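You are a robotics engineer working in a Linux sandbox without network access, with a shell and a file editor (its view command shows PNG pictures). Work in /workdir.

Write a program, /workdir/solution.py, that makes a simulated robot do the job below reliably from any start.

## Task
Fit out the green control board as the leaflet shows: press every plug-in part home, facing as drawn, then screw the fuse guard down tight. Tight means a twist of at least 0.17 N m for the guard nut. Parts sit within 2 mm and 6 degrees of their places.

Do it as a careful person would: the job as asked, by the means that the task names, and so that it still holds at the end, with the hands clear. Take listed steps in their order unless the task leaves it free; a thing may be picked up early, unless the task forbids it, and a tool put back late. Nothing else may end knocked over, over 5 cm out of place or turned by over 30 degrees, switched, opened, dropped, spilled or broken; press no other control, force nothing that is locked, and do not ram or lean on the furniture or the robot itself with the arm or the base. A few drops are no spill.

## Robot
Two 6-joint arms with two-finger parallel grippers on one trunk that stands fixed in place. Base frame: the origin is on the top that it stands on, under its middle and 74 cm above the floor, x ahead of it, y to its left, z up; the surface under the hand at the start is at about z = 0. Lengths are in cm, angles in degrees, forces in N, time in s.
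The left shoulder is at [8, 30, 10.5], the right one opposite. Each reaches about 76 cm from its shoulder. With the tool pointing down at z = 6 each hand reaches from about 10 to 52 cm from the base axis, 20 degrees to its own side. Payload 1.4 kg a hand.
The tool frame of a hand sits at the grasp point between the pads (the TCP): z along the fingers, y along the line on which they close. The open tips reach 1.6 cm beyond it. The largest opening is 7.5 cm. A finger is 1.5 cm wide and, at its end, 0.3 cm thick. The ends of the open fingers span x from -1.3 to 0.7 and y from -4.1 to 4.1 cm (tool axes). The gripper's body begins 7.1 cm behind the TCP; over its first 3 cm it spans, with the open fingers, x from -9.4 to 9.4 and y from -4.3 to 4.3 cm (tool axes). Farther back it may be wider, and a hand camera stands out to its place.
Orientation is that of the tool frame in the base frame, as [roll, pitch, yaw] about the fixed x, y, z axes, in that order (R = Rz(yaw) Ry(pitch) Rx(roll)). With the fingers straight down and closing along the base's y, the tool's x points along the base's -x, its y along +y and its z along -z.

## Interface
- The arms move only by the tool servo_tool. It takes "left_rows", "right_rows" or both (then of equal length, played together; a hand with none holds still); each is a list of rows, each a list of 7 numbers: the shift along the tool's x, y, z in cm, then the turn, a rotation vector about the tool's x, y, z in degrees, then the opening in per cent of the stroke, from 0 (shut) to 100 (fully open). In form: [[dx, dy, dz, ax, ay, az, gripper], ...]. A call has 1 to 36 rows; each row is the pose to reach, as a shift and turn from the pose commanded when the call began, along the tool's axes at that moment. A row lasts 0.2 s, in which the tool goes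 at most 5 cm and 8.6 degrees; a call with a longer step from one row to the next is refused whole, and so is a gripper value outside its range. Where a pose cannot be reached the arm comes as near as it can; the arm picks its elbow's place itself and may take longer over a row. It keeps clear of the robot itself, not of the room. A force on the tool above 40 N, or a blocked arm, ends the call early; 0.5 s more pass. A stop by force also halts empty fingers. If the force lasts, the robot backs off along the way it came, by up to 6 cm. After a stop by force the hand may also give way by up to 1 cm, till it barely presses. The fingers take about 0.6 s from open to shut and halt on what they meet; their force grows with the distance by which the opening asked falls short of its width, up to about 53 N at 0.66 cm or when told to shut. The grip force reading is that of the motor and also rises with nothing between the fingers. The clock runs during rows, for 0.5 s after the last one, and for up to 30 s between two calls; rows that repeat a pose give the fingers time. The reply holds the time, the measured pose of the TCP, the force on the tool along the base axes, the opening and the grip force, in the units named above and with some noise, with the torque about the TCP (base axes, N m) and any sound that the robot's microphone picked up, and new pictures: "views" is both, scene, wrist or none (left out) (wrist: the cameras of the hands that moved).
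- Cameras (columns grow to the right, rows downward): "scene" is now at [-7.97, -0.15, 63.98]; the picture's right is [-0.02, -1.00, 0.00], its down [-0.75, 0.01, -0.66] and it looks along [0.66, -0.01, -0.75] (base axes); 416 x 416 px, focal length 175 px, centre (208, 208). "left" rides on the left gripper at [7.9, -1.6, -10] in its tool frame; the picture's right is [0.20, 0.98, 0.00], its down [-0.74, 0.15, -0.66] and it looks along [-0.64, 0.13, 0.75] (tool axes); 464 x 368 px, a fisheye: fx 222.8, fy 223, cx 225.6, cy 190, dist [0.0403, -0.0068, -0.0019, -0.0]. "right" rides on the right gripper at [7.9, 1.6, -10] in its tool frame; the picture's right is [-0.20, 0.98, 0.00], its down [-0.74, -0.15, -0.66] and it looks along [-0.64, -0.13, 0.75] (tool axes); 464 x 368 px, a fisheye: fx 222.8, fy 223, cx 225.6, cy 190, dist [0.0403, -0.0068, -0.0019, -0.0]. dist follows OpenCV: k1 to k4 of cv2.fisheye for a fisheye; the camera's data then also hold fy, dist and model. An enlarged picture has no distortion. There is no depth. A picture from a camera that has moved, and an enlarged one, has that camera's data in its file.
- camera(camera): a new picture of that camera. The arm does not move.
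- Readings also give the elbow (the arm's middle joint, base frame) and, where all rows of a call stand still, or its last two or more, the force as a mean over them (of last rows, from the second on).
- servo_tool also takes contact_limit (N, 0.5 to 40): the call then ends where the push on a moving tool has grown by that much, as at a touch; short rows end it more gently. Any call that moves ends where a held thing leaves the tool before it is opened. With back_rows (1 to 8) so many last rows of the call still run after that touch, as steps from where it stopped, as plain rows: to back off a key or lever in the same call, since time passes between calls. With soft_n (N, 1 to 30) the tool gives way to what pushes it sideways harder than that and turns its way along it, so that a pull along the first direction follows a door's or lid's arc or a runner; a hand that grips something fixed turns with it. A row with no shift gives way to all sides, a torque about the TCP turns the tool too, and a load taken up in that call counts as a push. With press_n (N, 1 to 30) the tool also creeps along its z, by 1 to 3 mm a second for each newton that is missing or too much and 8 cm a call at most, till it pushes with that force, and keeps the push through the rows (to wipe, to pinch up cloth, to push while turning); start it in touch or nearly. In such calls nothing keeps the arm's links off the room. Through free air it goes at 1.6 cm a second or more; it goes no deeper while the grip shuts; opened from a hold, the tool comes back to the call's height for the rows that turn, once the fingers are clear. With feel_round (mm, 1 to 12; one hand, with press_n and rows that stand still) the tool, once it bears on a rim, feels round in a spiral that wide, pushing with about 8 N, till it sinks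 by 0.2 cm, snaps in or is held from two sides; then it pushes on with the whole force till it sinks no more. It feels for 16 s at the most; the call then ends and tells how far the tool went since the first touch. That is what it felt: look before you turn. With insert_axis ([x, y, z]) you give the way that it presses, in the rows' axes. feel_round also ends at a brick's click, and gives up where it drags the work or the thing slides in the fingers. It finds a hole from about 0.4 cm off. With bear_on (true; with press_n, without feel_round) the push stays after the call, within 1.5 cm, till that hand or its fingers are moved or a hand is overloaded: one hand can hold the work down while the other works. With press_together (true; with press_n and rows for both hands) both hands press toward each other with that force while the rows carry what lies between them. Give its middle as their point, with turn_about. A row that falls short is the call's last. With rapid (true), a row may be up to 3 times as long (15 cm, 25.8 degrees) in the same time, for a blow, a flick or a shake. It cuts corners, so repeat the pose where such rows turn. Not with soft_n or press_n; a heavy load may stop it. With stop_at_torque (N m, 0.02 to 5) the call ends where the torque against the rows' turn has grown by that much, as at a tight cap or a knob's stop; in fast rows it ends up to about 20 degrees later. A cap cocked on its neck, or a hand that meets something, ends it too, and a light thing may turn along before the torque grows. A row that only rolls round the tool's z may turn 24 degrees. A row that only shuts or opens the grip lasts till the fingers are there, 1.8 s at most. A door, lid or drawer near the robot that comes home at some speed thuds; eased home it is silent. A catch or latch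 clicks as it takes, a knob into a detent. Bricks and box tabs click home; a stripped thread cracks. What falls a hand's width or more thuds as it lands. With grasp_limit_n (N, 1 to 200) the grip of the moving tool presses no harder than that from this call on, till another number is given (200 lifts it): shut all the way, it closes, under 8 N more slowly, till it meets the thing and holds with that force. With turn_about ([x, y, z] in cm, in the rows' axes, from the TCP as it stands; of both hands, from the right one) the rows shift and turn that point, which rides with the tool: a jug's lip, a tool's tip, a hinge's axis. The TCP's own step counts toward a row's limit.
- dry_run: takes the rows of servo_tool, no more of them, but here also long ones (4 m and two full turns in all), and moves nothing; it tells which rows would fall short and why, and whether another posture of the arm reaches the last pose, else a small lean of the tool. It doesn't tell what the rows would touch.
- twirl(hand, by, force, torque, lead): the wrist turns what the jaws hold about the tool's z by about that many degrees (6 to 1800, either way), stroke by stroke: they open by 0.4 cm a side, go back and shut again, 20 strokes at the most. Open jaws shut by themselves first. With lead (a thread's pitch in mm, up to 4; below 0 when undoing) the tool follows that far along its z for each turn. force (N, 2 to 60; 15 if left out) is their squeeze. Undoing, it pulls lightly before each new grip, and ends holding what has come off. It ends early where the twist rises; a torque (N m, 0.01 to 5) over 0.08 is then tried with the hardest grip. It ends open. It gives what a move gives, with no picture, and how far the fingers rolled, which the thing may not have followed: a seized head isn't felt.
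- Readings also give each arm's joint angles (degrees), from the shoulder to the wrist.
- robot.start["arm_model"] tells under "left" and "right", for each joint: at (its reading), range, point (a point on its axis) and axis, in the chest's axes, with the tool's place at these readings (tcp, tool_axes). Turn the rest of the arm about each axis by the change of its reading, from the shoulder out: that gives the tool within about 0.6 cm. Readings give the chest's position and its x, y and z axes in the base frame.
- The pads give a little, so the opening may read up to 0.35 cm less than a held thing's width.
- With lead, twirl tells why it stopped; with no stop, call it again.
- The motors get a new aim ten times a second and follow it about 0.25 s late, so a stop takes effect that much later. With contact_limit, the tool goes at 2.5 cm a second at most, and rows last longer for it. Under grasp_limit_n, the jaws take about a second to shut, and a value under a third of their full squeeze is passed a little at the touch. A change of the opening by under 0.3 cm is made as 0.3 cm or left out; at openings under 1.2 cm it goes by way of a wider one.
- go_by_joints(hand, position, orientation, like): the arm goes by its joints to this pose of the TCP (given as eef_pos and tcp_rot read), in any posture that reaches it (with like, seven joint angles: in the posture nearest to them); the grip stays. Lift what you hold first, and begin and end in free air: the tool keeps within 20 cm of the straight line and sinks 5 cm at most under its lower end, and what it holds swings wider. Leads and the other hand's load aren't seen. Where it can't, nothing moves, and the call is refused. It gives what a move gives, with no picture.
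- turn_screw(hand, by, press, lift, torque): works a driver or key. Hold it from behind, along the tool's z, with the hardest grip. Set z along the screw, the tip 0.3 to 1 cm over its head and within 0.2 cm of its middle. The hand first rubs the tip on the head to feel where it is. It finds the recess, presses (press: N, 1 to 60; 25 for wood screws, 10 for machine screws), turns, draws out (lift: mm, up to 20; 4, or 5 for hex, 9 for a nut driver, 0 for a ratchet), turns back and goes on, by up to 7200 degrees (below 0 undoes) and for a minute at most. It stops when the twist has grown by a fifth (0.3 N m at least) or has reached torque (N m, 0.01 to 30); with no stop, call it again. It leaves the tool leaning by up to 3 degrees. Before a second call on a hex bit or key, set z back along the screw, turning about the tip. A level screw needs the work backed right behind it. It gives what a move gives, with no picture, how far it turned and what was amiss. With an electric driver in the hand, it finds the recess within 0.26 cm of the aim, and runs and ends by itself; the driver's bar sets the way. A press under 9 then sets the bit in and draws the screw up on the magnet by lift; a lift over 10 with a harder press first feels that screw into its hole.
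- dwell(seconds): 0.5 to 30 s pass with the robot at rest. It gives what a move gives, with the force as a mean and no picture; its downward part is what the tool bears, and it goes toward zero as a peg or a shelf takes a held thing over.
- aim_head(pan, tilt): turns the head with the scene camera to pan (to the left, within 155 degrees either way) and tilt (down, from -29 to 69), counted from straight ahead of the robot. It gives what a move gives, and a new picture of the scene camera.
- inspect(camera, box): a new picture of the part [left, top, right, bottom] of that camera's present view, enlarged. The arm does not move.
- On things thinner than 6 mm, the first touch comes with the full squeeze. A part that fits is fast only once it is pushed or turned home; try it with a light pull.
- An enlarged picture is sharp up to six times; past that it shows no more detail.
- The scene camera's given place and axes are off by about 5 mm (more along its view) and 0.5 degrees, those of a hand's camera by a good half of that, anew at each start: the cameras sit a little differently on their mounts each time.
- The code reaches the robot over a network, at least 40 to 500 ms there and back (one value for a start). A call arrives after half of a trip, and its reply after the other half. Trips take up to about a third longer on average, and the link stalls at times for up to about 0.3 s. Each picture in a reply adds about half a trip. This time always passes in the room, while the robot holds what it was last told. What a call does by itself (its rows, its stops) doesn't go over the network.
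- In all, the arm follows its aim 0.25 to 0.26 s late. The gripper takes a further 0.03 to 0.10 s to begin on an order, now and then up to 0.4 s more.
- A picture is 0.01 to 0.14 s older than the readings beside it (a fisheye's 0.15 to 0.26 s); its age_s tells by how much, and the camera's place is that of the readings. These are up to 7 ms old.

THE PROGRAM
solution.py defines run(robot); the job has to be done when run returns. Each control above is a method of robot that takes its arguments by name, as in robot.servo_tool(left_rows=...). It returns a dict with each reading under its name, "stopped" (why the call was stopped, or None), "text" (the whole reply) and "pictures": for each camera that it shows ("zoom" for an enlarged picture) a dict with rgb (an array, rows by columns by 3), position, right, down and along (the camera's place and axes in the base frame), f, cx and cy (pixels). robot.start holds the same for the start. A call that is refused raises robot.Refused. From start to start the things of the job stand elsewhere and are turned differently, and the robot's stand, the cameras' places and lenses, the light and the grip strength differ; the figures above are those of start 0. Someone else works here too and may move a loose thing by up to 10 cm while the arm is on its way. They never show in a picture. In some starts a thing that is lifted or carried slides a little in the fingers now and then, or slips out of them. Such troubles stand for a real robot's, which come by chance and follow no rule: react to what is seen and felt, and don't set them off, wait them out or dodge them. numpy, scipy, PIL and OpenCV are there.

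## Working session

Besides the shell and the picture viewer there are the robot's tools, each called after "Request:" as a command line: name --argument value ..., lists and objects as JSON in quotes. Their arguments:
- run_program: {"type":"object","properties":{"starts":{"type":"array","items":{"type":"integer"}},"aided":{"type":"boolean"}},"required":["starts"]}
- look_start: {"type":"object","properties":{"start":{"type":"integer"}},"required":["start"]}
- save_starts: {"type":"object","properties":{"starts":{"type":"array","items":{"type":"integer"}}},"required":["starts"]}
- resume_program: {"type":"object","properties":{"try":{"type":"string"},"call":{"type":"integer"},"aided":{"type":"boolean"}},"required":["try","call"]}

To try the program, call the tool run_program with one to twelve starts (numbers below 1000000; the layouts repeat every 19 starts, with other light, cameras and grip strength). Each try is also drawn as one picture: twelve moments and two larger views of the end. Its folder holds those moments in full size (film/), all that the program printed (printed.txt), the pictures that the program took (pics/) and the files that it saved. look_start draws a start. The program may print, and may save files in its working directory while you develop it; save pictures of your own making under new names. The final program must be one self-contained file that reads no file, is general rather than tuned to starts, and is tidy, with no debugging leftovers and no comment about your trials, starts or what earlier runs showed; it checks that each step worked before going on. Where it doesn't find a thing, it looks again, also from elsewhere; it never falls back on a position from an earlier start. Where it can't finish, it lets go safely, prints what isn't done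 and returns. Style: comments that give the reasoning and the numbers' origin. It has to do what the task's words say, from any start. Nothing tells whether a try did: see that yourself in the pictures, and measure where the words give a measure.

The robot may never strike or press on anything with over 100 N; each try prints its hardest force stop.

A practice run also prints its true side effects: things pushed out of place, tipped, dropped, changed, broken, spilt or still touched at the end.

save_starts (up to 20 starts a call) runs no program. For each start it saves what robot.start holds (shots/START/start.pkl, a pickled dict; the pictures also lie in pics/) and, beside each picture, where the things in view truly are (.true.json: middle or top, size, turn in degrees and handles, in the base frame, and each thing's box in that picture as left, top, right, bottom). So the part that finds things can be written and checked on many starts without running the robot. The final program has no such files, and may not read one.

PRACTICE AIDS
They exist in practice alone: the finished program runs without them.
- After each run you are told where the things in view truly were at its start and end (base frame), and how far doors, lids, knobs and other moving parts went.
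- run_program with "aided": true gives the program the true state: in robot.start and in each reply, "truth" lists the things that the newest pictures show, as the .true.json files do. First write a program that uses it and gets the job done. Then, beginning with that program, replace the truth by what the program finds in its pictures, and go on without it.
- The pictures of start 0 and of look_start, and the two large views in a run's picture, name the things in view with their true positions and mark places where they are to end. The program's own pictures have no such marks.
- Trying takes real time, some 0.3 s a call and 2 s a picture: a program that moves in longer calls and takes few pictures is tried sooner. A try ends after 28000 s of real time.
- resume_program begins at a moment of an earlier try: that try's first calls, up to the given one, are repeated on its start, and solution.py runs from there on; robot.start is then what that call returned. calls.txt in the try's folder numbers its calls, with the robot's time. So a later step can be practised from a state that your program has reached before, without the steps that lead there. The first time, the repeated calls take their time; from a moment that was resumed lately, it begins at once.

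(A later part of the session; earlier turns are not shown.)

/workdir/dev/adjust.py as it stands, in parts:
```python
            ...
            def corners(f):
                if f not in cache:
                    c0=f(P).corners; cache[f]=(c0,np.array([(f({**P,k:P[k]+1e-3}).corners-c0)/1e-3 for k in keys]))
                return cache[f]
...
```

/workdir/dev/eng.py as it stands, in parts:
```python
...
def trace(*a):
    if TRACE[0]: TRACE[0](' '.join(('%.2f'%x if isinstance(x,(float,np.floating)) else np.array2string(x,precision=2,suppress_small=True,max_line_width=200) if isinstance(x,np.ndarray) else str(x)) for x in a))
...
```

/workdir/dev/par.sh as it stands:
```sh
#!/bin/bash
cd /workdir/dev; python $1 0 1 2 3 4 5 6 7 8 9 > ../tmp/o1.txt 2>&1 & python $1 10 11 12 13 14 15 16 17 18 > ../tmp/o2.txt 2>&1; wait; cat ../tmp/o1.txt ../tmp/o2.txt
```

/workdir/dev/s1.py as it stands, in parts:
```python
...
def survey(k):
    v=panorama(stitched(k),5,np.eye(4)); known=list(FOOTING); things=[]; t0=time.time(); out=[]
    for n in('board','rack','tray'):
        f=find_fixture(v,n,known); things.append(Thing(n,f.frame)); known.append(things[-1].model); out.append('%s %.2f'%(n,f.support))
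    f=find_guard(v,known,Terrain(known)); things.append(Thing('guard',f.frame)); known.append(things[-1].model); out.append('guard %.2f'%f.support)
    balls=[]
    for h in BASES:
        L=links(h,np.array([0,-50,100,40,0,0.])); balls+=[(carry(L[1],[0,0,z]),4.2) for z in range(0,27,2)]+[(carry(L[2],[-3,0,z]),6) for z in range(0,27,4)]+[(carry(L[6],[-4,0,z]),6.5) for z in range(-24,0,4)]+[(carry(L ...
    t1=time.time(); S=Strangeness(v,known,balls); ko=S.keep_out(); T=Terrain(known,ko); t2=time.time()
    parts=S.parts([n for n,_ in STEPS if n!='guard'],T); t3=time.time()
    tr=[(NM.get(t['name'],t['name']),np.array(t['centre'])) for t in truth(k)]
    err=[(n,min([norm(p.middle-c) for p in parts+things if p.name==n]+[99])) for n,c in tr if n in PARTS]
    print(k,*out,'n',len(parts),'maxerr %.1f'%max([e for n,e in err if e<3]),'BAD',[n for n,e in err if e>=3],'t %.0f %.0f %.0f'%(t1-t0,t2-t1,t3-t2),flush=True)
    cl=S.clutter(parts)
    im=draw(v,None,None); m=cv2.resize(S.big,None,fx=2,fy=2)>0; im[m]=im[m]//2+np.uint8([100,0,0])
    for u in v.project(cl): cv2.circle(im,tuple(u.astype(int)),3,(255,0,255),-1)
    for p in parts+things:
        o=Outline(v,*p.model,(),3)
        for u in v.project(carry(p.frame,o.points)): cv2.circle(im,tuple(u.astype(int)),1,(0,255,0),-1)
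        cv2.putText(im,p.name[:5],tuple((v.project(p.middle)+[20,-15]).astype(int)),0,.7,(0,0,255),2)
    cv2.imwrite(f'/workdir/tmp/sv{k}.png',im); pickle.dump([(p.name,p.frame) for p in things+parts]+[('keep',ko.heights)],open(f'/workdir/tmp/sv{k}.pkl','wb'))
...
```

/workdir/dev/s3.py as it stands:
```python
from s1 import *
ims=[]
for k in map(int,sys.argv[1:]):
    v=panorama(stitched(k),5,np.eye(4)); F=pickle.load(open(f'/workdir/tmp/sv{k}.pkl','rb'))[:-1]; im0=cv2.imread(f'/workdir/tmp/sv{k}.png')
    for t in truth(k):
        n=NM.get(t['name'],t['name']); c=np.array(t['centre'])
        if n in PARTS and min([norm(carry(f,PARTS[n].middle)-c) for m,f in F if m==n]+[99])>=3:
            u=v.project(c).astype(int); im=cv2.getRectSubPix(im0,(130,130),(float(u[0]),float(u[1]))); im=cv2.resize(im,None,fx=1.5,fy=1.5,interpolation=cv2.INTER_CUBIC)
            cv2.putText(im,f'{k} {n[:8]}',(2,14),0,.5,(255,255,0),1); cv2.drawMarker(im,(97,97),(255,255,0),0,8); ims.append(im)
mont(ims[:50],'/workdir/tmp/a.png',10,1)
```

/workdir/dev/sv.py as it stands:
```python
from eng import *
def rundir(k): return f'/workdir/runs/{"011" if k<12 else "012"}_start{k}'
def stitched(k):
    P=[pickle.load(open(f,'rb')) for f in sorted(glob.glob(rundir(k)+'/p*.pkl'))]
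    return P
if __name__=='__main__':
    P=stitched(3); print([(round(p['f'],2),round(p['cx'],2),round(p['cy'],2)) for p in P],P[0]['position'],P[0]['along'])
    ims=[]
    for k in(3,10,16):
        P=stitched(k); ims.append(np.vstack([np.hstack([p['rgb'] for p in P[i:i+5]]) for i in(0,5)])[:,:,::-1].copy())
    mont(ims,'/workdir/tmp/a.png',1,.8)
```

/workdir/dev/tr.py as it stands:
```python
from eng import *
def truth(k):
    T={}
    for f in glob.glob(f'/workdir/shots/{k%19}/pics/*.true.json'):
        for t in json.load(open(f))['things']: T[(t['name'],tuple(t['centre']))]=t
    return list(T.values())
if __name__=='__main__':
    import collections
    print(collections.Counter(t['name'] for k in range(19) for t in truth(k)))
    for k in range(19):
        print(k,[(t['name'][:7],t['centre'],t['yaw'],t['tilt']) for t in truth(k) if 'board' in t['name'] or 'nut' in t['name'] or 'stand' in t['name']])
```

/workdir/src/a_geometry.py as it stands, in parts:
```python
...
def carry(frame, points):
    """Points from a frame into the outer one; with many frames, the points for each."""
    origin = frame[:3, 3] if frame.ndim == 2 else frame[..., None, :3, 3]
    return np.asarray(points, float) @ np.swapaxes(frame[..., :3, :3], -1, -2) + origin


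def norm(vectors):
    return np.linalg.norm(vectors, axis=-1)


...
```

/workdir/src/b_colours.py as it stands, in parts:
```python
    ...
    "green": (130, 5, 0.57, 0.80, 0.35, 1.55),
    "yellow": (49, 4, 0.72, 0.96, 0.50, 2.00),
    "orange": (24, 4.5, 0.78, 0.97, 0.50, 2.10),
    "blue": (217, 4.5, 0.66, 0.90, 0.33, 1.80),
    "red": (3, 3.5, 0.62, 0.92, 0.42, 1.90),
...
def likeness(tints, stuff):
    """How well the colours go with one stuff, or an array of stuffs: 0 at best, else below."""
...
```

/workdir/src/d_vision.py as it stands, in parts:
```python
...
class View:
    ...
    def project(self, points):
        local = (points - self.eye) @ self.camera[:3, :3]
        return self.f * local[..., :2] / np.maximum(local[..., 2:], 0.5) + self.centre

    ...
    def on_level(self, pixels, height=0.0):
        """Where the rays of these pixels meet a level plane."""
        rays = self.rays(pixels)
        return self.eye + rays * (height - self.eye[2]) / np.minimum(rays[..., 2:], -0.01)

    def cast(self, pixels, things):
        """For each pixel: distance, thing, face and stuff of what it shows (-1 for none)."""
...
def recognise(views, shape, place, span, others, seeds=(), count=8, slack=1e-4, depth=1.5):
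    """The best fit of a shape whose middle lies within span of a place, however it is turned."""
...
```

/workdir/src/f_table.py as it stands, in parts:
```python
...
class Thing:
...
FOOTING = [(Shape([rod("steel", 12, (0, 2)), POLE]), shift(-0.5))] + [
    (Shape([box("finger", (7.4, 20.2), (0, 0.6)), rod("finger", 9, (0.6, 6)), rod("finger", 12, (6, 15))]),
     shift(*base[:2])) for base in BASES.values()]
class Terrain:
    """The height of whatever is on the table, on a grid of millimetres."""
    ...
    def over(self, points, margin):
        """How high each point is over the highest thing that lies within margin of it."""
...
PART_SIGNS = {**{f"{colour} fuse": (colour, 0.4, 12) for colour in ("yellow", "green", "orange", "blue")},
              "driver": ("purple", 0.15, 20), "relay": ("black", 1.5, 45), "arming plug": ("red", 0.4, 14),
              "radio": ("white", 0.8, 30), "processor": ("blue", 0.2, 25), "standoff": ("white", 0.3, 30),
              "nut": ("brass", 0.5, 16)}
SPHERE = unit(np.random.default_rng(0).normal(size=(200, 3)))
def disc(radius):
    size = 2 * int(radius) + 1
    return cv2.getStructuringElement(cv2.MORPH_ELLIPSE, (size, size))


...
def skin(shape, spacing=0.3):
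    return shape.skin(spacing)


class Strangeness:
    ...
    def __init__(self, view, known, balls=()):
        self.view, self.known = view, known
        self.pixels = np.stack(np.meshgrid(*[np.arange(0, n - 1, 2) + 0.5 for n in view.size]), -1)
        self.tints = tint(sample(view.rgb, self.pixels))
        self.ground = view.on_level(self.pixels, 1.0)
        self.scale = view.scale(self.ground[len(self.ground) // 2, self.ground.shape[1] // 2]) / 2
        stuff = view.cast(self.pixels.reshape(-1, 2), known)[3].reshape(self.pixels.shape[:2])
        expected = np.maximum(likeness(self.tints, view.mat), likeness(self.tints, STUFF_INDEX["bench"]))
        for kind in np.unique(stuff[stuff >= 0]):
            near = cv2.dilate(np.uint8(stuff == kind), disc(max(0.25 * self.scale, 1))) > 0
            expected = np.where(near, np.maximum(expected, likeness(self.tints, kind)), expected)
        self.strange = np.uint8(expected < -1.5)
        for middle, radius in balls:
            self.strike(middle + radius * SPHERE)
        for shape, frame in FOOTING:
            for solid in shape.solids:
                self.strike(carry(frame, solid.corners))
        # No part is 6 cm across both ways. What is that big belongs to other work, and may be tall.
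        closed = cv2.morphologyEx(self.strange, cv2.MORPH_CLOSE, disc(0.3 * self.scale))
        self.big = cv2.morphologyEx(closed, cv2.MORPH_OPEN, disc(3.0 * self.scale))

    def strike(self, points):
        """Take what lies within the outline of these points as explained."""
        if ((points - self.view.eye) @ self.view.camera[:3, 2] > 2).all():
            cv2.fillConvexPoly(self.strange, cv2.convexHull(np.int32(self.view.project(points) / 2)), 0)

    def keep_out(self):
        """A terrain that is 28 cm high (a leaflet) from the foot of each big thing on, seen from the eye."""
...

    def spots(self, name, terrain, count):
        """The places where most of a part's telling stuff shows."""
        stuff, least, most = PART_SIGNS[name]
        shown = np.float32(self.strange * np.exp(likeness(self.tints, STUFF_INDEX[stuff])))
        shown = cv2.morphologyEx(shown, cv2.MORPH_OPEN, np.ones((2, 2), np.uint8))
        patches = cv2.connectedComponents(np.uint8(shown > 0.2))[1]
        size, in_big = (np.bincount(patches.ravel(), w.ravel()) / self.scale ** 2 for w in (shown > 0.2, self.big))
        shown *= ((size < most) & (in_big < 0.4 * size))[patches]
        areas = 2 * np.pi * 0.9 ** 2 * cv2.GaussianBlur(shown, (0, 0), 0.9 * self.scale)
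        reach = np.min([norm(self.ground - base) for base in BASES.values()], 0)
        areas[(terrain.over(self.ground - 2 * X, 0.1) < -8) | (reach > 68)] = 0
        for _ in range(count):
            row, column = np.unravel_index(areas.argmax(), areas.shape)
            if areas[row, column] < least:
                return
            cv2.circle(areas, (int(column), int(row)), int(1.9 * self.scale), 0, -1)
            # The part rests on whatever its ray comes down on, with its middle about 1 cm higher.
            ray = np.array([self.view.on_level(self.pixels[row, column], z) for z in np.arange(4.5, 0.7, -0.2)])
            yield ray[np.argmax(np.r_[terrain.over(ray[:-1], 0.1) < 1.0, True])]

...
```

```bash
cd /workdir; python - <<'E'
p='src/b_colours.py'; s=open(p).read()
s=s.replace('"yellow": (49, 4,','"yellow": (50.5, 4.5,').replace('"orange": (24, 4.5,','"orange": (27, 6,').replace('"blue": (217, 4.5,','"blue": (214.5, 6,')
open(p,'w').write(s)
p='src/f_table.py'; s=open(p).read()
s=s.replace('''        closed = cv2.morphologyEx(self.strange, cv2.MORPH_CLOSE, disc(0.3 * self.scale))
        self.big = cv2.morphologyEx(closed, cv2.MORPH_OPEN, disc(3.0 * self.scale))
''','''        closed = cv2.morphologyEx(self.strange, cv2.MORPH_CLOSE, disc(0.3 * self.scale))
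        gaps = cv2.connectedComponents(1 - closed)[1]
        closed[(np.bincount(gaps.ravel()) < 100 * self.scale ** 2)[gaps]] = 1
        self.big = cv2.morphologyEx(closed, cv2.MORPH_OPEN, disc(3.0 * self.scale))
        for _ in range(3):  # give them back their corners
            self.big = closed * cv2.dilate(self.big, disc(0.45 * self.scale))
''')
open(p,'w').write(s)
E
dev/par.sh s1.py; cd dev;  python s3.py 0 1 2 3 4 5 6 7 8 9 10 11 12 13 14 15 16 17 18
```

```text
0 board 0.85 rack 0.78 tray 0.67 guard 0.88 n 15 maxerr 2.4 BAD ['standoff', 'standoff', 'driver', 'radio', 'arming plug'] t 1 1 10
1 board 0.80 rack 0.82 tray 0.69 guard 0.89 n 15 maxerr 1.4 BAD ['standoff', 'orange fuse', 'radio'] t 1 1 7
2 board 0.81 rack 0.84 tray 0.61 guard 0.89 n 16 maxerr 1.2 BAD ['standoff'] t 1 1 8
3 board 0.84 rack 0.74 tray 0.65 guard 0.87 n 16 maxerr 1.7 BAD ['standoff', 'standoff'] t 1 1 9
4 board 0.83 rack 0.78 tray 0.68 guard 0.89 n 16 maxerr 2.6 BAD ['relay'] t 1 1 9
5 board 0.77 rack 0.81 tray 0.66 guard 0.85 n 16 maxerr 1.5 BAD ['standoff', 'radio'] t 1 1 7
6 board 0.80 rack 0.84 tray 0.62 guard 0.83 n 15 maxerr 1.8 BAD ['standoff', 'radio'] t 1 1 8
7 board 0.83 rack 0.73 tray 0.60 guard 0.91 n 15 maxerr 1.5 BAD ['standoff', 'radio'] t 1 1 8
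8 board 0.83 rack 0.81 tray 0.67 guard 0.83 n 16 maxerr 1.9 BAD ['standoff', 'radio'] t 1 0 7
9 board 0.86 rack 0.78 tray 0.67 guard 0.91 n 16 maxerr 2.1 BAD [] t 1 1 8
10 board 0.82 rack 0.58 tray 0.69 guard 0.86 n 15 maxerr 2.0 BAD ['blue fuse'] t 1 1 10
11 board 0.81 rack 0.82 tray 0.68 guard 0.85 n 15 maxerr 2.9 BAD ['standoff', 'standoff', 'driver', 'relay', 'radio'] t 1 1 7
12 board 0.80 rack 0.90 tray 0.69 guard 0.84 n 14 maxerr 1.4 BAD ['standoff', 'standoff', 'processor'] t 1 0 7
13 board 0.87 rack 0.82 tray 0.68 guard 0.85 n 16 maxerr 1.9 BAD [] t 1 0 7
14 board 0.81 rack 0.82 tray 0.66 guard 0.82 n 15 maxerr 0.7 BAD ['standoff', 'processor', 'radio'] t 1 1 7
15 board 0.82 rack 0.79 tray 0.66 guard 0.85 n 16 maxerr 1.6 BAD ['standoff', 'standoff', 'radio'] t 1 1 7
16 board 0.87 rack 0.87 tray 0.65 guard 0.92 n 16 maxerr 1.3 BAD [] t 1 1 8
17 board 0.81 rack 0.79 tray 0.67 guard 0.86 n 16 maxerr 1.6 BAD ['driver'] t 1 1 8
18 board 0.85 rack 0.80 tray 0.67 guard 0.93 n 16 maxerr 2.1 BAD [] t 1 1 8
```

View /workdir/tmp/a.png

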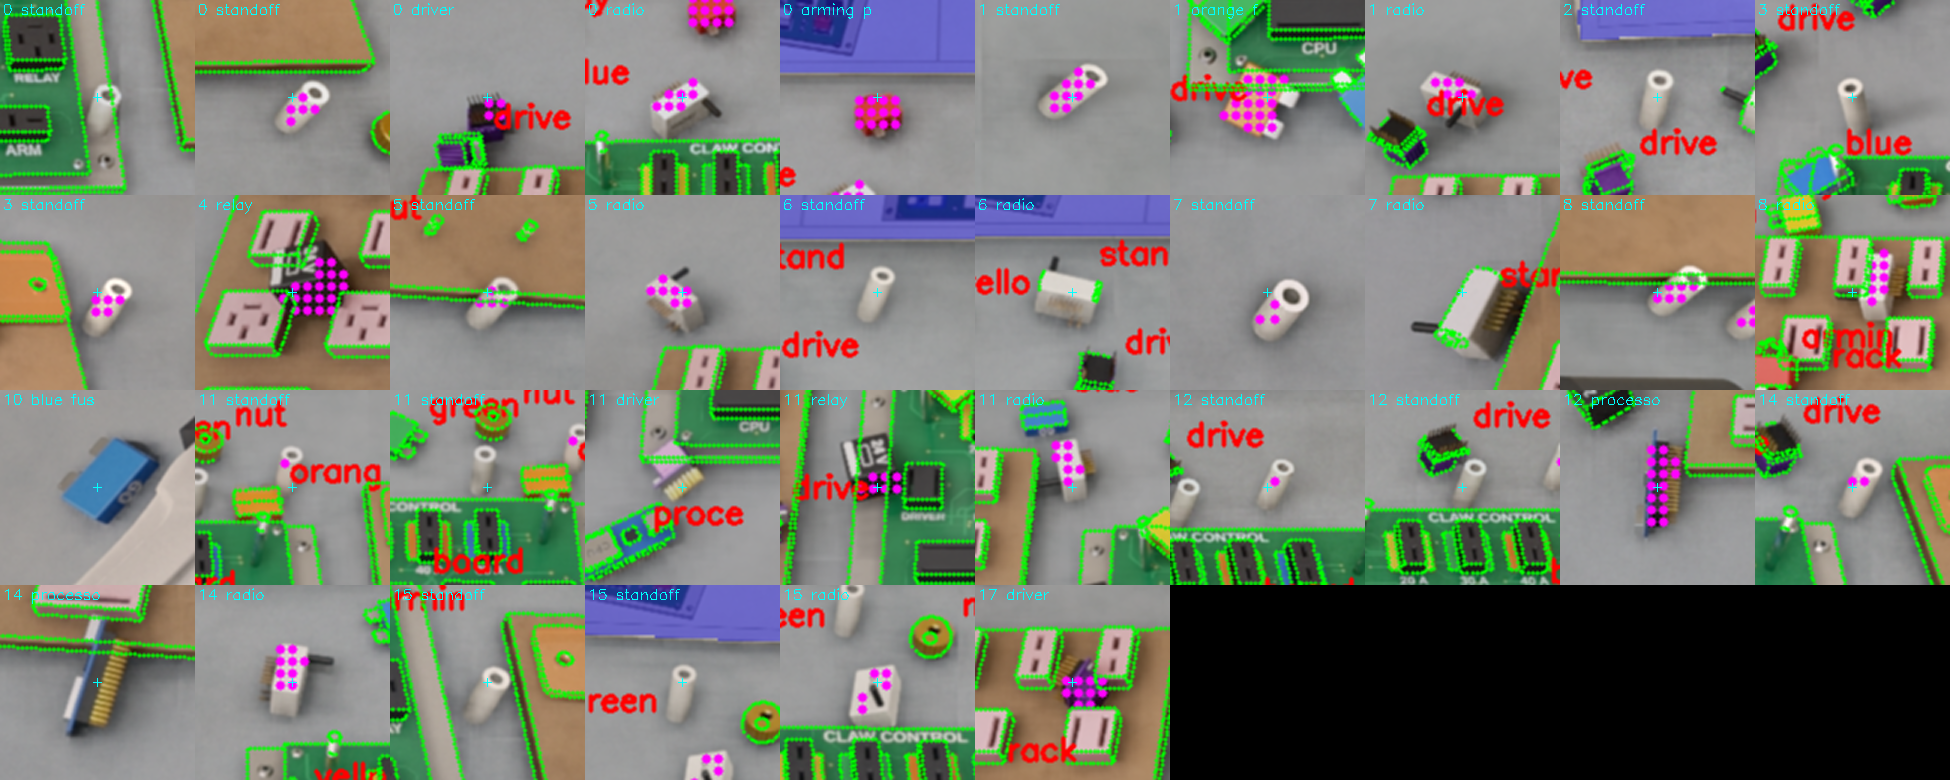

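```bash
cd /workdir/dev; for k in 0 11; do python s1.py $k | grep -E "radio|stand|plug|relay|driver"|cut -c10-100 ; done
```

```text
 driver [46.56 30.18  0.9 ] 0.68 4.98
 driver [47.8  28.54  0.9 ] 0.57 2.58
 driver [23.79 37.22  0.9 ] 0.74 5.11
 driver [45.33 31.79  0.9 ] 0.55 3.48
 driver [22.9  38.55  0.9 ] 0.51 3.34
 driver [25.61 36.92  0.9 ] 0.51 3.19
 driver [49.33 30.91  0.9 ] 0.51 3.94
 relay [26.73 35.11  0.9 ] 0.74 11.77
 relay [25.8  36.49  0.9 ] 0.73 11.78
 relay [46.79 11.69  0.9 ] 0.70 9.78
 relay [26.92 33.37  0.9 ] 0.45 9.19
 relay [28.83 35.16  0.9 ] 0.43 8.85
 relay [24.69 34.42  0.9 ] 0.46 9.15
 arming plug [42.26 62.95  0.9 ] 0.44 6.40
 arming plug [41.1  64.27  0.9 ] 0.44 6.92
 arming plug [44.88 63.86  0.9 ] 0.44 6.91
 arming plug [42.49 61.05  0.9 ] 0.51 6.47
 arming plug [49.3  -1.25  0.9 ] 0.62 5.12
 radio [ 66.29 -50.54   0.9 ] 0.26 8.55
 radio [ 62.9  -50.18   0.9 ] 0.35 8.97
 radio [ 59.63 -49.62   0.9 ] 0.35 8.85
 radio [ 68.85 -49.57   0.9 ] 0.38 8.72
 radio [ 69.5  -52.55   0.9 ] 0.31 8.20
 standoff [ 66.29 -50.54   0.9 ] 0.08 4.24
 standoff [ 62.9  -50.18   0.9 ] 0.18 4.25
 standoff [ 59.63 -49.62   0.9 ] 0.28 4.51
 standoff [ 68.85 -49.57   0.9 ] 0.29 4.66
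 standoff [ 69.5  -52.55   0.9 ] 0.26 4.15
 standoff [ 63.81 -48.16   0.9 ] 0.12 4.06
.85 rack 0.78 tray 0.67 guard 0.88 n 15 maxerr 2.4 BAD ['standoff', 'standoff', 'driver', '
 driver [29.73 14.85  1.9 ] 0.64 4.03
 driver [48.18  3.02  0.9 ] 0.61 3.33
 driver [27.69 14.46  1.9 ] 0.45 2.88
 driver [31.7  14.86  2.1 ] 0.38 3.25
 driver [30.16 13.3   0.9 ] 0.50 3.61
 driver [29.81 16.57  2.1 ] 0.65 3.94
 driver [49.54  1.23  0.9 ] 0.43 -0.12
 relay [34.02 36.1   0.9 ] 0.88 13.80
 relay [32.92 34.19  0.9 ] 0.84 13.26
 relay [32.34  8.53  2.1 ] 0.63 6.22
 relay [31.83 35.72  0.9 ] 0.39 8.07
 relay [36.04 37.54  0.9 ] 0.86 13.70
 relay [ 55.83 -63.67   0.9 ] 0.46 10.00
 arming plug [43.72 36.82  0.9 ] 0.71 6.84
 arming plug [45.75 64.36  0.9 ] 0.48 6.15
 arming plug [43.98 34.93  0.9 ] 0.51 4.56
 arming plug [43.2  63.68  0.9 ] 0.41 1.97
 arming plug [46.3  37.65  0.9 ] 0.70 7.05
 radio [ 68.86 -51.04   0.9 ] 0.25 8.49
 radio [ 65.49 -50.73   0.9 ] 0.38 8.81
 radio [ 62.25 -50.     0.9 ] 0.36 8.71
 radio [ 70.6  -49.47   0.9 ] 0.37 8.72
 radio [ 68.18 -53.1    0.9 ] 0.13 7.93
 standoff [ 68.86 -51.04   0.9 ] 0.19 4.20
 standoff [ 65.49 -50.73   0.9 ] 0.10 4.27
 standoff [ 62.25 -50.     0.9 ] 0.09 4.32
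 standoff [ 70.6  -49.47   0.9 ] 0.36 4.25
 standoff [ 68.18 -53.1    0.9 ] 0.07 4.23
 standoff [ 66.16 -48.69   0.9 ] 0.12 4.31
0.81 rack 0.82 tray 0.68 guard 0.85 n 15 maxerr 2.9 BAD ['standoff', 'standoff', 'driver', 
```

View /workdir/tmp/sv11.png

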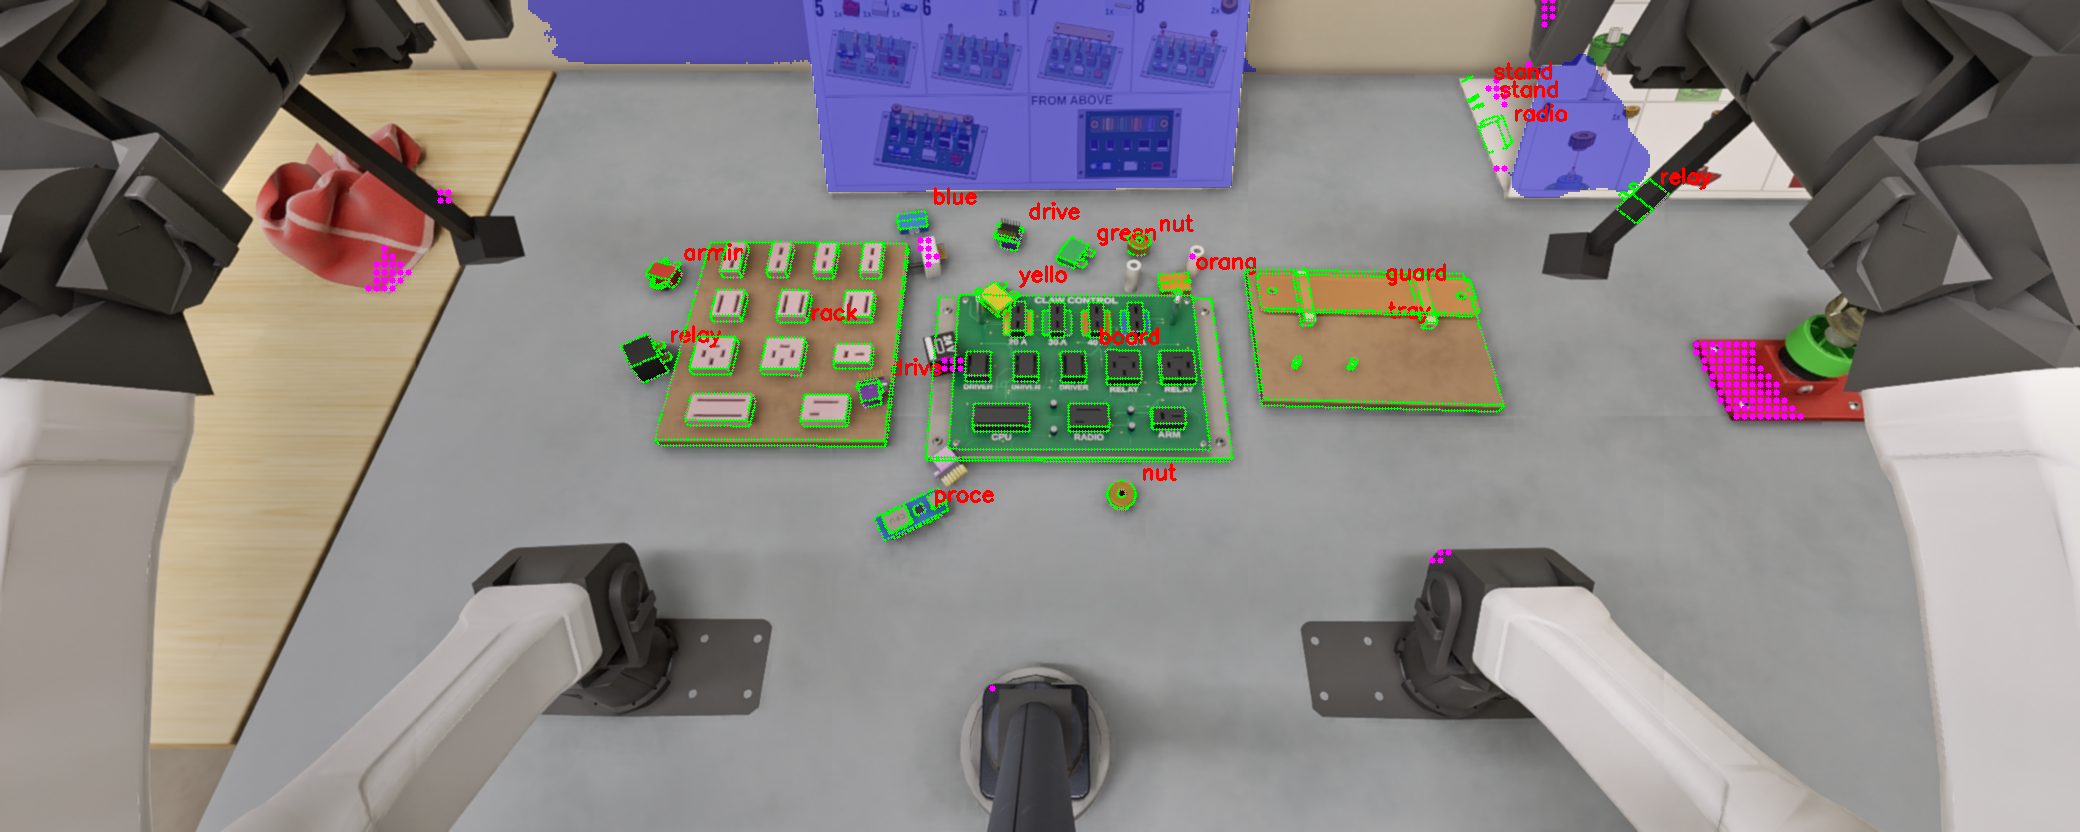

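```bash
cd /workdir; python - <<'E'
p='src/f_table.py'; s=open(p).read()
a=s.index("    def spots(self"); 
s=s[:a]+'''    def spots(self, shown, least, most, count):
        """The places where a patch of these pixels shows that has the size of a part, in square cm."""
        shown = cv2.morphologyEx(np.float32(self.strange * shown), cv2.MORPH_OPEN, np.ones((2, 2), np.uint8))
        patches = cv2.connectedComponents(np.uint8(shown > 0.2))[1]
        size, in_big = (np.bincount(patches.ravel(), w.ravel()) / self.scale ** 2 for w in (shown > 0.2, self.big))
        shown *= ((size < most) & (in_big < 0.4 * size))[patches]
        areas = 2 * np.pi * 0.9 ** 2 * cv2.GaussianBlur(shown, (0, 0), 0.9 * self.scale)
        # An arm can pick nothing up that lies over 62 cm from its base.
        reach = np.min([norm(self.ground - base) for base in BASES.values()], 0)
        areas[(self.terrain.over(self.ground - X, 0.1) < -8) | (reach > 62)] = 0
        for _ in range(count):
            row, column = np.unravel_index(areas.argmax(), areas.shape)
            if areas[row, column] < least:
                return
            cv2.circle(areas, (int(column), int(row)), int(2.2 * self.scale), 0, -1)
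            # The part rests on whatever its ray comes down on, with its middle about 1 cm higher.
            ray = np.array([self.view.on_level(self.pixels[row, column], z) for z in np.arange(4.5, 0.7, -0.2)])
            yield ray[np.argmax(np.r_[self.terrain.over(ray[:-1], 0.1) < 1.0, True])]

    def parts(self, wanted, barred=()):
        """Those of the wanted parts (a list of names) that show. Barred: names and places that proved false."""
        guesses, found = [], []

        def consider(name, place):
            fit = recognise([self.view], PARTS[name], place, 1.2, self.known, count=6, depth=0.3)
            thing = Thing(name, fit.frame)
            trace("candidate", name, place, fit.support, fit.merit)
            if all(other != name or norm(thing.middle - at) > 2.5 for other, at in barred):
                # Any patch of the right colour has merit; only the part itself has the right outline.
                guesses.append((fit.merit * fit.support ** 3, thing))

        def lacking(name):
            return sum(thing.name == name for thing in found) < wanted.count(name)

        def choose(least):
            for worth, thing in sorted(guesses, key=lambda guess: -guess[0]):
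                if worth > least and lacking(thing.name) and not any(self.overlap(thing, other) for other in found):
                    found.append(thing)
                    self.strike(carry(thing.frame, thing.shape.corners[:, None] + 0.4 * SPHERE[:30]).reshape(-1, 3))

        for name in dict.fromkeys(wanted):
            stuff, *areas = PART_SIGNS[name]
            for place in self.spots(np.exp(likeness(self.tints, STUFF_INDEX[stuff])), *areas, 2 * wanted.count(name) + 5):
                consider(name, place)
        choose(0.9)
        # Glare or an odd pose may hide a part's colour, so try those that lack on all that is left.
        for place in self.spots(1, 0.8, 30, 8):
            for name in filter(lacking, dict.fromkeys(wanted)):
                consider(name, place)
        choose(0.12)
        return found

    def overlap(self, a, b):
        pixels = self.view.project(carry(a.frame, skin(a.shape)))
        return (self.view.cast(pixels, [b.model])[1] == 0).mean() > 0.4

    def clutter(self):
        """Where something lies that is still not explained."""
        left = cv2.morphologyEx(self.strange * (1 - self.big), cv2.MORPH_OPEN, disc(0.5 * self.scale))
        step = max(int(0.7 * self.scale), 1)
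        return self.ground[::step, ::step][left[::step, ::step] > 0]
'''
s=s.replace('''            self.big = closed * cv2.dilate(self.big, disc(0.45 * self.scale))
''','''            self.big = closed * cv2.dilate(self.big, disc(0.45 * self.scale))
        self.terrain = Terrain(known, self.keep_out())
''')
open(p,'w').write(s)
p='dev/s1.py'; s=open(p).read()
s=s.replace("ko=S.keep_out(); T=Terrain(known,ko);","ko=S.keep_out();").replace(",T); t3","); t3").replace("S.clutter(parts)","S.clutter()")
open(p,'w').write(s)
E
dev/par.sh s1.py; cd dev;  python s3.py 0 1 2 3 4 5 6 7 8 9 10 11 12 13 14 15 16 17 18
```

```text
0 board 0.85 rack 0.78 tray 0.67 guard 0.88 n 16 maxerr 2.4 BAD ['standoff'] t 1 1 12
1 board 0.80 rack 0.82 tray 0.69 guard 0.89 n 15 maxerr 1.5 BAD ['orange fuse'] t 1 1 11
2 board 0.81 rack 0.84 tray 0.61 guard 0.89 n 16 maxerr 1.2 BAD [] t 1 1 9
3 board 0.84 rack 0.74 tray 0.65 guard 0.87 n 16 maxerr 1.7 BAD ['standoff'] t 1 1 13
4 board 0.83 rack 0.78 tray 0.68 guard 0.89 n 16 maxerr 2.6 BAD ['relay'] t 1 1 12
5 board 0.77 rack 0.81 tray 0.66 guard 0.85 n 16 maxerr 1.5 BAD [] t 1 1 10
6 board 0.80 rack 0.84 tray 0.62 guard 0.83 n 15 maxerr 1.4 BAD [] t 1 1 13
7 board 0.83 rack 0.73 tray 0.60 guard 0.91 n 15 maxerr 1.5 BAD [] t 1 1 12
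8 board 0.83 rack 0.81 tray 0.67 guard 0.83 n 16 maxerr 2.0 BAD [] t 1 1 9
9 board 0.86 rack 0.78 tray 0.67 guard 0.91 n 16 maxerr 2.1 BAD [] t 1 1 9
10 board 0.82 rack 0.58 tray 0.69 guard 0.86 n 15 maxerr 2.0 BAD ['blue fuse'] t 1 1 11
11 board 0.81 rack 0.82 tray 0.68 guard 0.85 n 15 maxerr 2.9 BAD ['driver'] t 1 1 10
12 board 0.80 rack 0.90 tray 0.69 guard 0.84 n 14 maxerr 1.2 BAD ['standoff', 'standoff'] t 1 1 12
13 board 0.87 rack 0.82 tray 0.68 guard 0.85 n 16 maxerr 1.9 BAD [] t 1 1 10
14 board 0.81 rack 0.82 tray 0.66 guard 0.82 n 16 maxerr 1.5 BAD [] t 1 1 12
15 board 0.82 rack 0.79 tray 0.66 guard 0.85 n 16 maxerr 1.6 BAD ['standoff'] t 1 1 10
16 board 0.87 rack 0.87 tray 0.65 guard 0.92 n 16 maxerr 1.3 BAD [] t 1 1 9
17 board 0.81 rack 0.79 tray 0.67 guard 0.86 n 16 maxerr 1.5 BAD ['driver'] t 1 1 11
18 board 0.85 rack 0.80 tray 0.67 guard 0.93 n 16 maxerr 2.1 BAD [] t 1 1 10
```

```bash
cd /workdir/dev; for k in 12 4; do python s1.py $k | grep -E "stand|relay"|cut -c10-100 ; done;  python - <<'E'
from s1 import *
for k in(12,4,3,15,0): print(k,[(t['name'],t['centre']) for t in truth(k) if 'stand' in t['name'] or k==4 and 'relay' in t['name']])
E
```

```text
 relay [28.56 17.2   0.9 ] 0.62 8.59
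 relay [19.61 -7.05  0.9 ] 0.88 10.77
 standoff [ 3.75 53.83  0.9 ] 0.12 4.05
 standoff [ 1.61 52.8   0.9 ] 0.13 3.74
 standoff [ 21.05 -13.87   0.9 ] 0.65 4.57
 standoff [ 4.43 52.59  0.9 ] 0.11 4.15
 standoff [ 7.41 53.98  0.9 ] 0.31 4.27
 standoff [ 7.7  52.34  0.9 ] 0.37 4.45
 standoff [ 7.26 55.67  0.9 ] 0.15 4.13
 standoff [ 5.41 54.49  0.9 ] 0.15 4.08
 standoff [ 7.85 50.64  0.9 ] 0.09 4.14
 standoff [ 3.75 53.83  0.9 ] 0.12 4.05
 standoff [ 1.61 52.8   0.9 ] 0.13 3.74
 standoff [24.03 13.43  0.9 ] 0.42 0.13
 standoff [35.88  1.94  2.1 ] 0.29 -0.10
 standoff [ 4.43 52.59  0.9 ] 0.11 4.15
 standoff [ 7.41 53.98  0.9 ] 0.31 4.27
 standoff [28.03  2.52  2.1 ] 0.17 -1.50
 standoff [21.79 13.53  0.9 ] 0.43 0.20
0.80 rack 0.90 tray 0.69 guard 0.84 n 14 maxerr 1.2 BAD ['standoff', 'standoff'] t 1 1 16
 relay [24.62 43.99  0.9 ] 0.59 10.61
 relay [35.9  35.57  0.9 ] 0.56 8.11
 relay [56.1  63.39  0.9 ] 0.52 10.41
 relay [24.28 45.94  0.9 ] 0.64 10.87
 relay [14.85 31.04  0.9 ] 0.73 3.45
 relay [21.06 25.57  0.9 ] 0.33 1.02
 relay [26.14 42.85  0.9 ] 0.45 6.78
 standoff [29.84  1.4   1.3 ] 0.55 4.05
 standoff [21.75 -9.5   0.9 ] 0.87 3.17
 standoff [ 44.32 -12.48   0.9 ] 0.86 3.74
 standoff [27.36  1.23  1.3 ] 0.50 3.67
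 standoff [31.74  1.26  2.3 ] 0.33 2.62
 standoff [26.14 47.33  0.9 ] 0.15 0.74
 standoff [28.15 -0.57  2.3 ] 0.48 2.64
 standoff [30.9   3.24  1.9 ] 0.44 2.85
 standoff [28.41  3.2   1.3 ] 0.35 3.90
.83 rack 0.78 tray 0.68 guard 0.89 n 16 maxerr 2.6 BAD ['relay'] t 1 1 14
12 [('white standoff', [43.3, -28.5, 1.7]), ('white standoff', [41.7, -22.4, 1.7])]
4 [('white standoff', [43.3, -11.9, 1.7]), ('cube relay', [34.5, 35.7, 2.8]), ('cube relay', [23.8, 45.5, 1.7])]
3 [('white standoff', [43.1, 15.6, 1.7]), ('white standoff', [35.7, -32.6, 1.7])]
15 [('white standoff', [31.3, -28.1, 1.7]), ('white standoff', [48.4, -11.6, 1.7])]
0 [('white standoff', [26.8, -15.4, 2.3]), ('white standoff', [22.6, -35.7, 1.7])]
```

View /workdir/tmp/a.png

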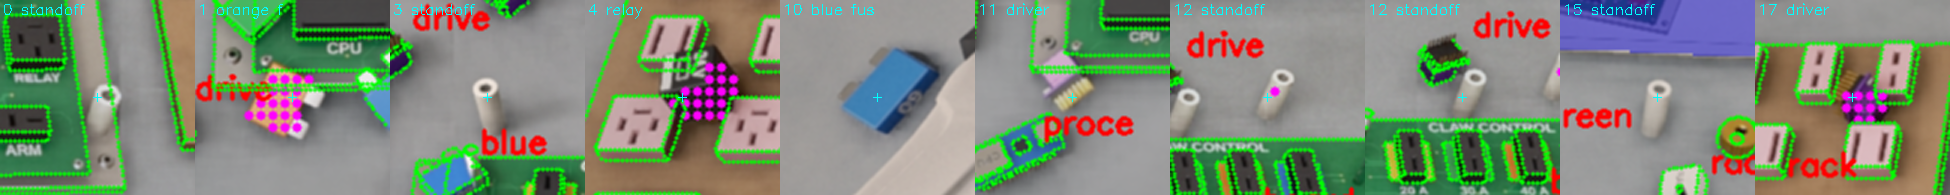

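```bash
cd /workdir; python - <<'E'
p='src/f_table.py'; s=open(p).read()
s=s.replace('''        self.strange = np.uint8(expected < -1.5)
        for middle, radius in balls:
            self.strike(middle + radius * SPHERE)
        for shape, frame in FOOTING:
            for solid in shape.solids:
                self.strike(carry(frame, solid.corners))
''','''        self.strange = np.ones(expected.shape, np.uint8)
        for middle, radius in balls:
            self.strike(middle + radius * SPHERE)
        for shape, frame in FOOTING:
            for solid in shape.solids:
                self.strike(carry(frame, solid.corners))
        self.by_robot = cv2.dilate(1 - self.strange, disc(2))
        self.strange *= expected < -1.5
''')
s=s.replace('''        size, in_big = (np.bincount(patches.ravel(), w.ravel()) / self.scale ** 2 for w in (shown > 0.2, self.big))
        shown *= ((size < most) & (in_big < 0.4 * size))[patches]
''','''        size, in_big, by_robot = (np.bincount(patches.ravel(), w.ravel()) / self.scale ** 2
                                  for w in (shown > 0.2, self.big, self.by_robot))
        # A patch at the robot's outline is most likely a bit of the robot, so it comes last.
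        shown *= np.float32((size < most) * (in_big < 0.4 * size) * np.where(by_robot > 0, 0.25, 1))[patches]
''')
s=s.replace('''            cv2.circle(areas, (int(column), int(row)), int(2.2 * self.scale), 0, -1)
''','''            cv2.circle(areas, (int(column), int(row)), int(2.2 * self.scale), 0, -1)
            areas[cv2.dilate(np.uint8(patches == patches[row, column]), disc(self.scale)) > 0] *= 0.6
''').replace('''            areas[cv2.dilate(np.uint8(patches == patches[row, column]), disc(self.scale)) > 0] *= 0.6
''','''            if patches[row, column]:
                areas[cv2.dilate(np.uint8(patches == patches[row, column]), disc(self.scale)) > 0] *= 0.5
''').replace('"standoff": ("white", 0.3, 30)','"standoff": ("white", 0.15, 30)')
open(p,'w').write(s)
E
dev/par.sh s1.py | cut -d' ' -f1,10-
```

```text
0 n 16 maxerr 2.4 BAD ['standoff'] t 1 1 10
1 n 15 maxerr 1.1 BAD ['orange fuse'] t 1 1 10
2 n 16 maxerr 1.2 BAD [] t 1 1 10
3 n 16 maxerr 1.7 BAD [] t 1 1 10
4 n 16 maxerr 2.6 BAD [] t 1 1 9
5 n 16 maxerr 1.5 BAD [] t 1 1 9
6 n 15 maxerr 1.8 BAD [] t 1 1 10
7 n 16 maxerr 1.5 BAD [] t 1 1 13
8 n 16 maxerr 2.0 BAD [] t 1 1 8
9 n 16 maxerr 2.8 BAD [] t 1 1 8
10 n 15 maxerr 2.0 BAD ['blue fuse'] t 1 1 12
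11 n 15 maxerr 2.9 BAD ['driver'] t 1 0 9
12 n 15 maxerr 2.0 BAD [] t 1 0 10
13 n 16 maxerr 1.9 BAD [] t 1 0 7
14 n 16 maxerr 1.5 BAD [] t 1 1 11
15 n 16 maxerr 1.6 BAD [] t 1 1 9
16 n 16 maxerr 1.3 BAD [] t 1 1 8
17 n 16 maxerr 1.5 BAD ['driver'] t 1 1 8
18 n 16 maxerr 2.6 BAD [] t 1 1 9
```

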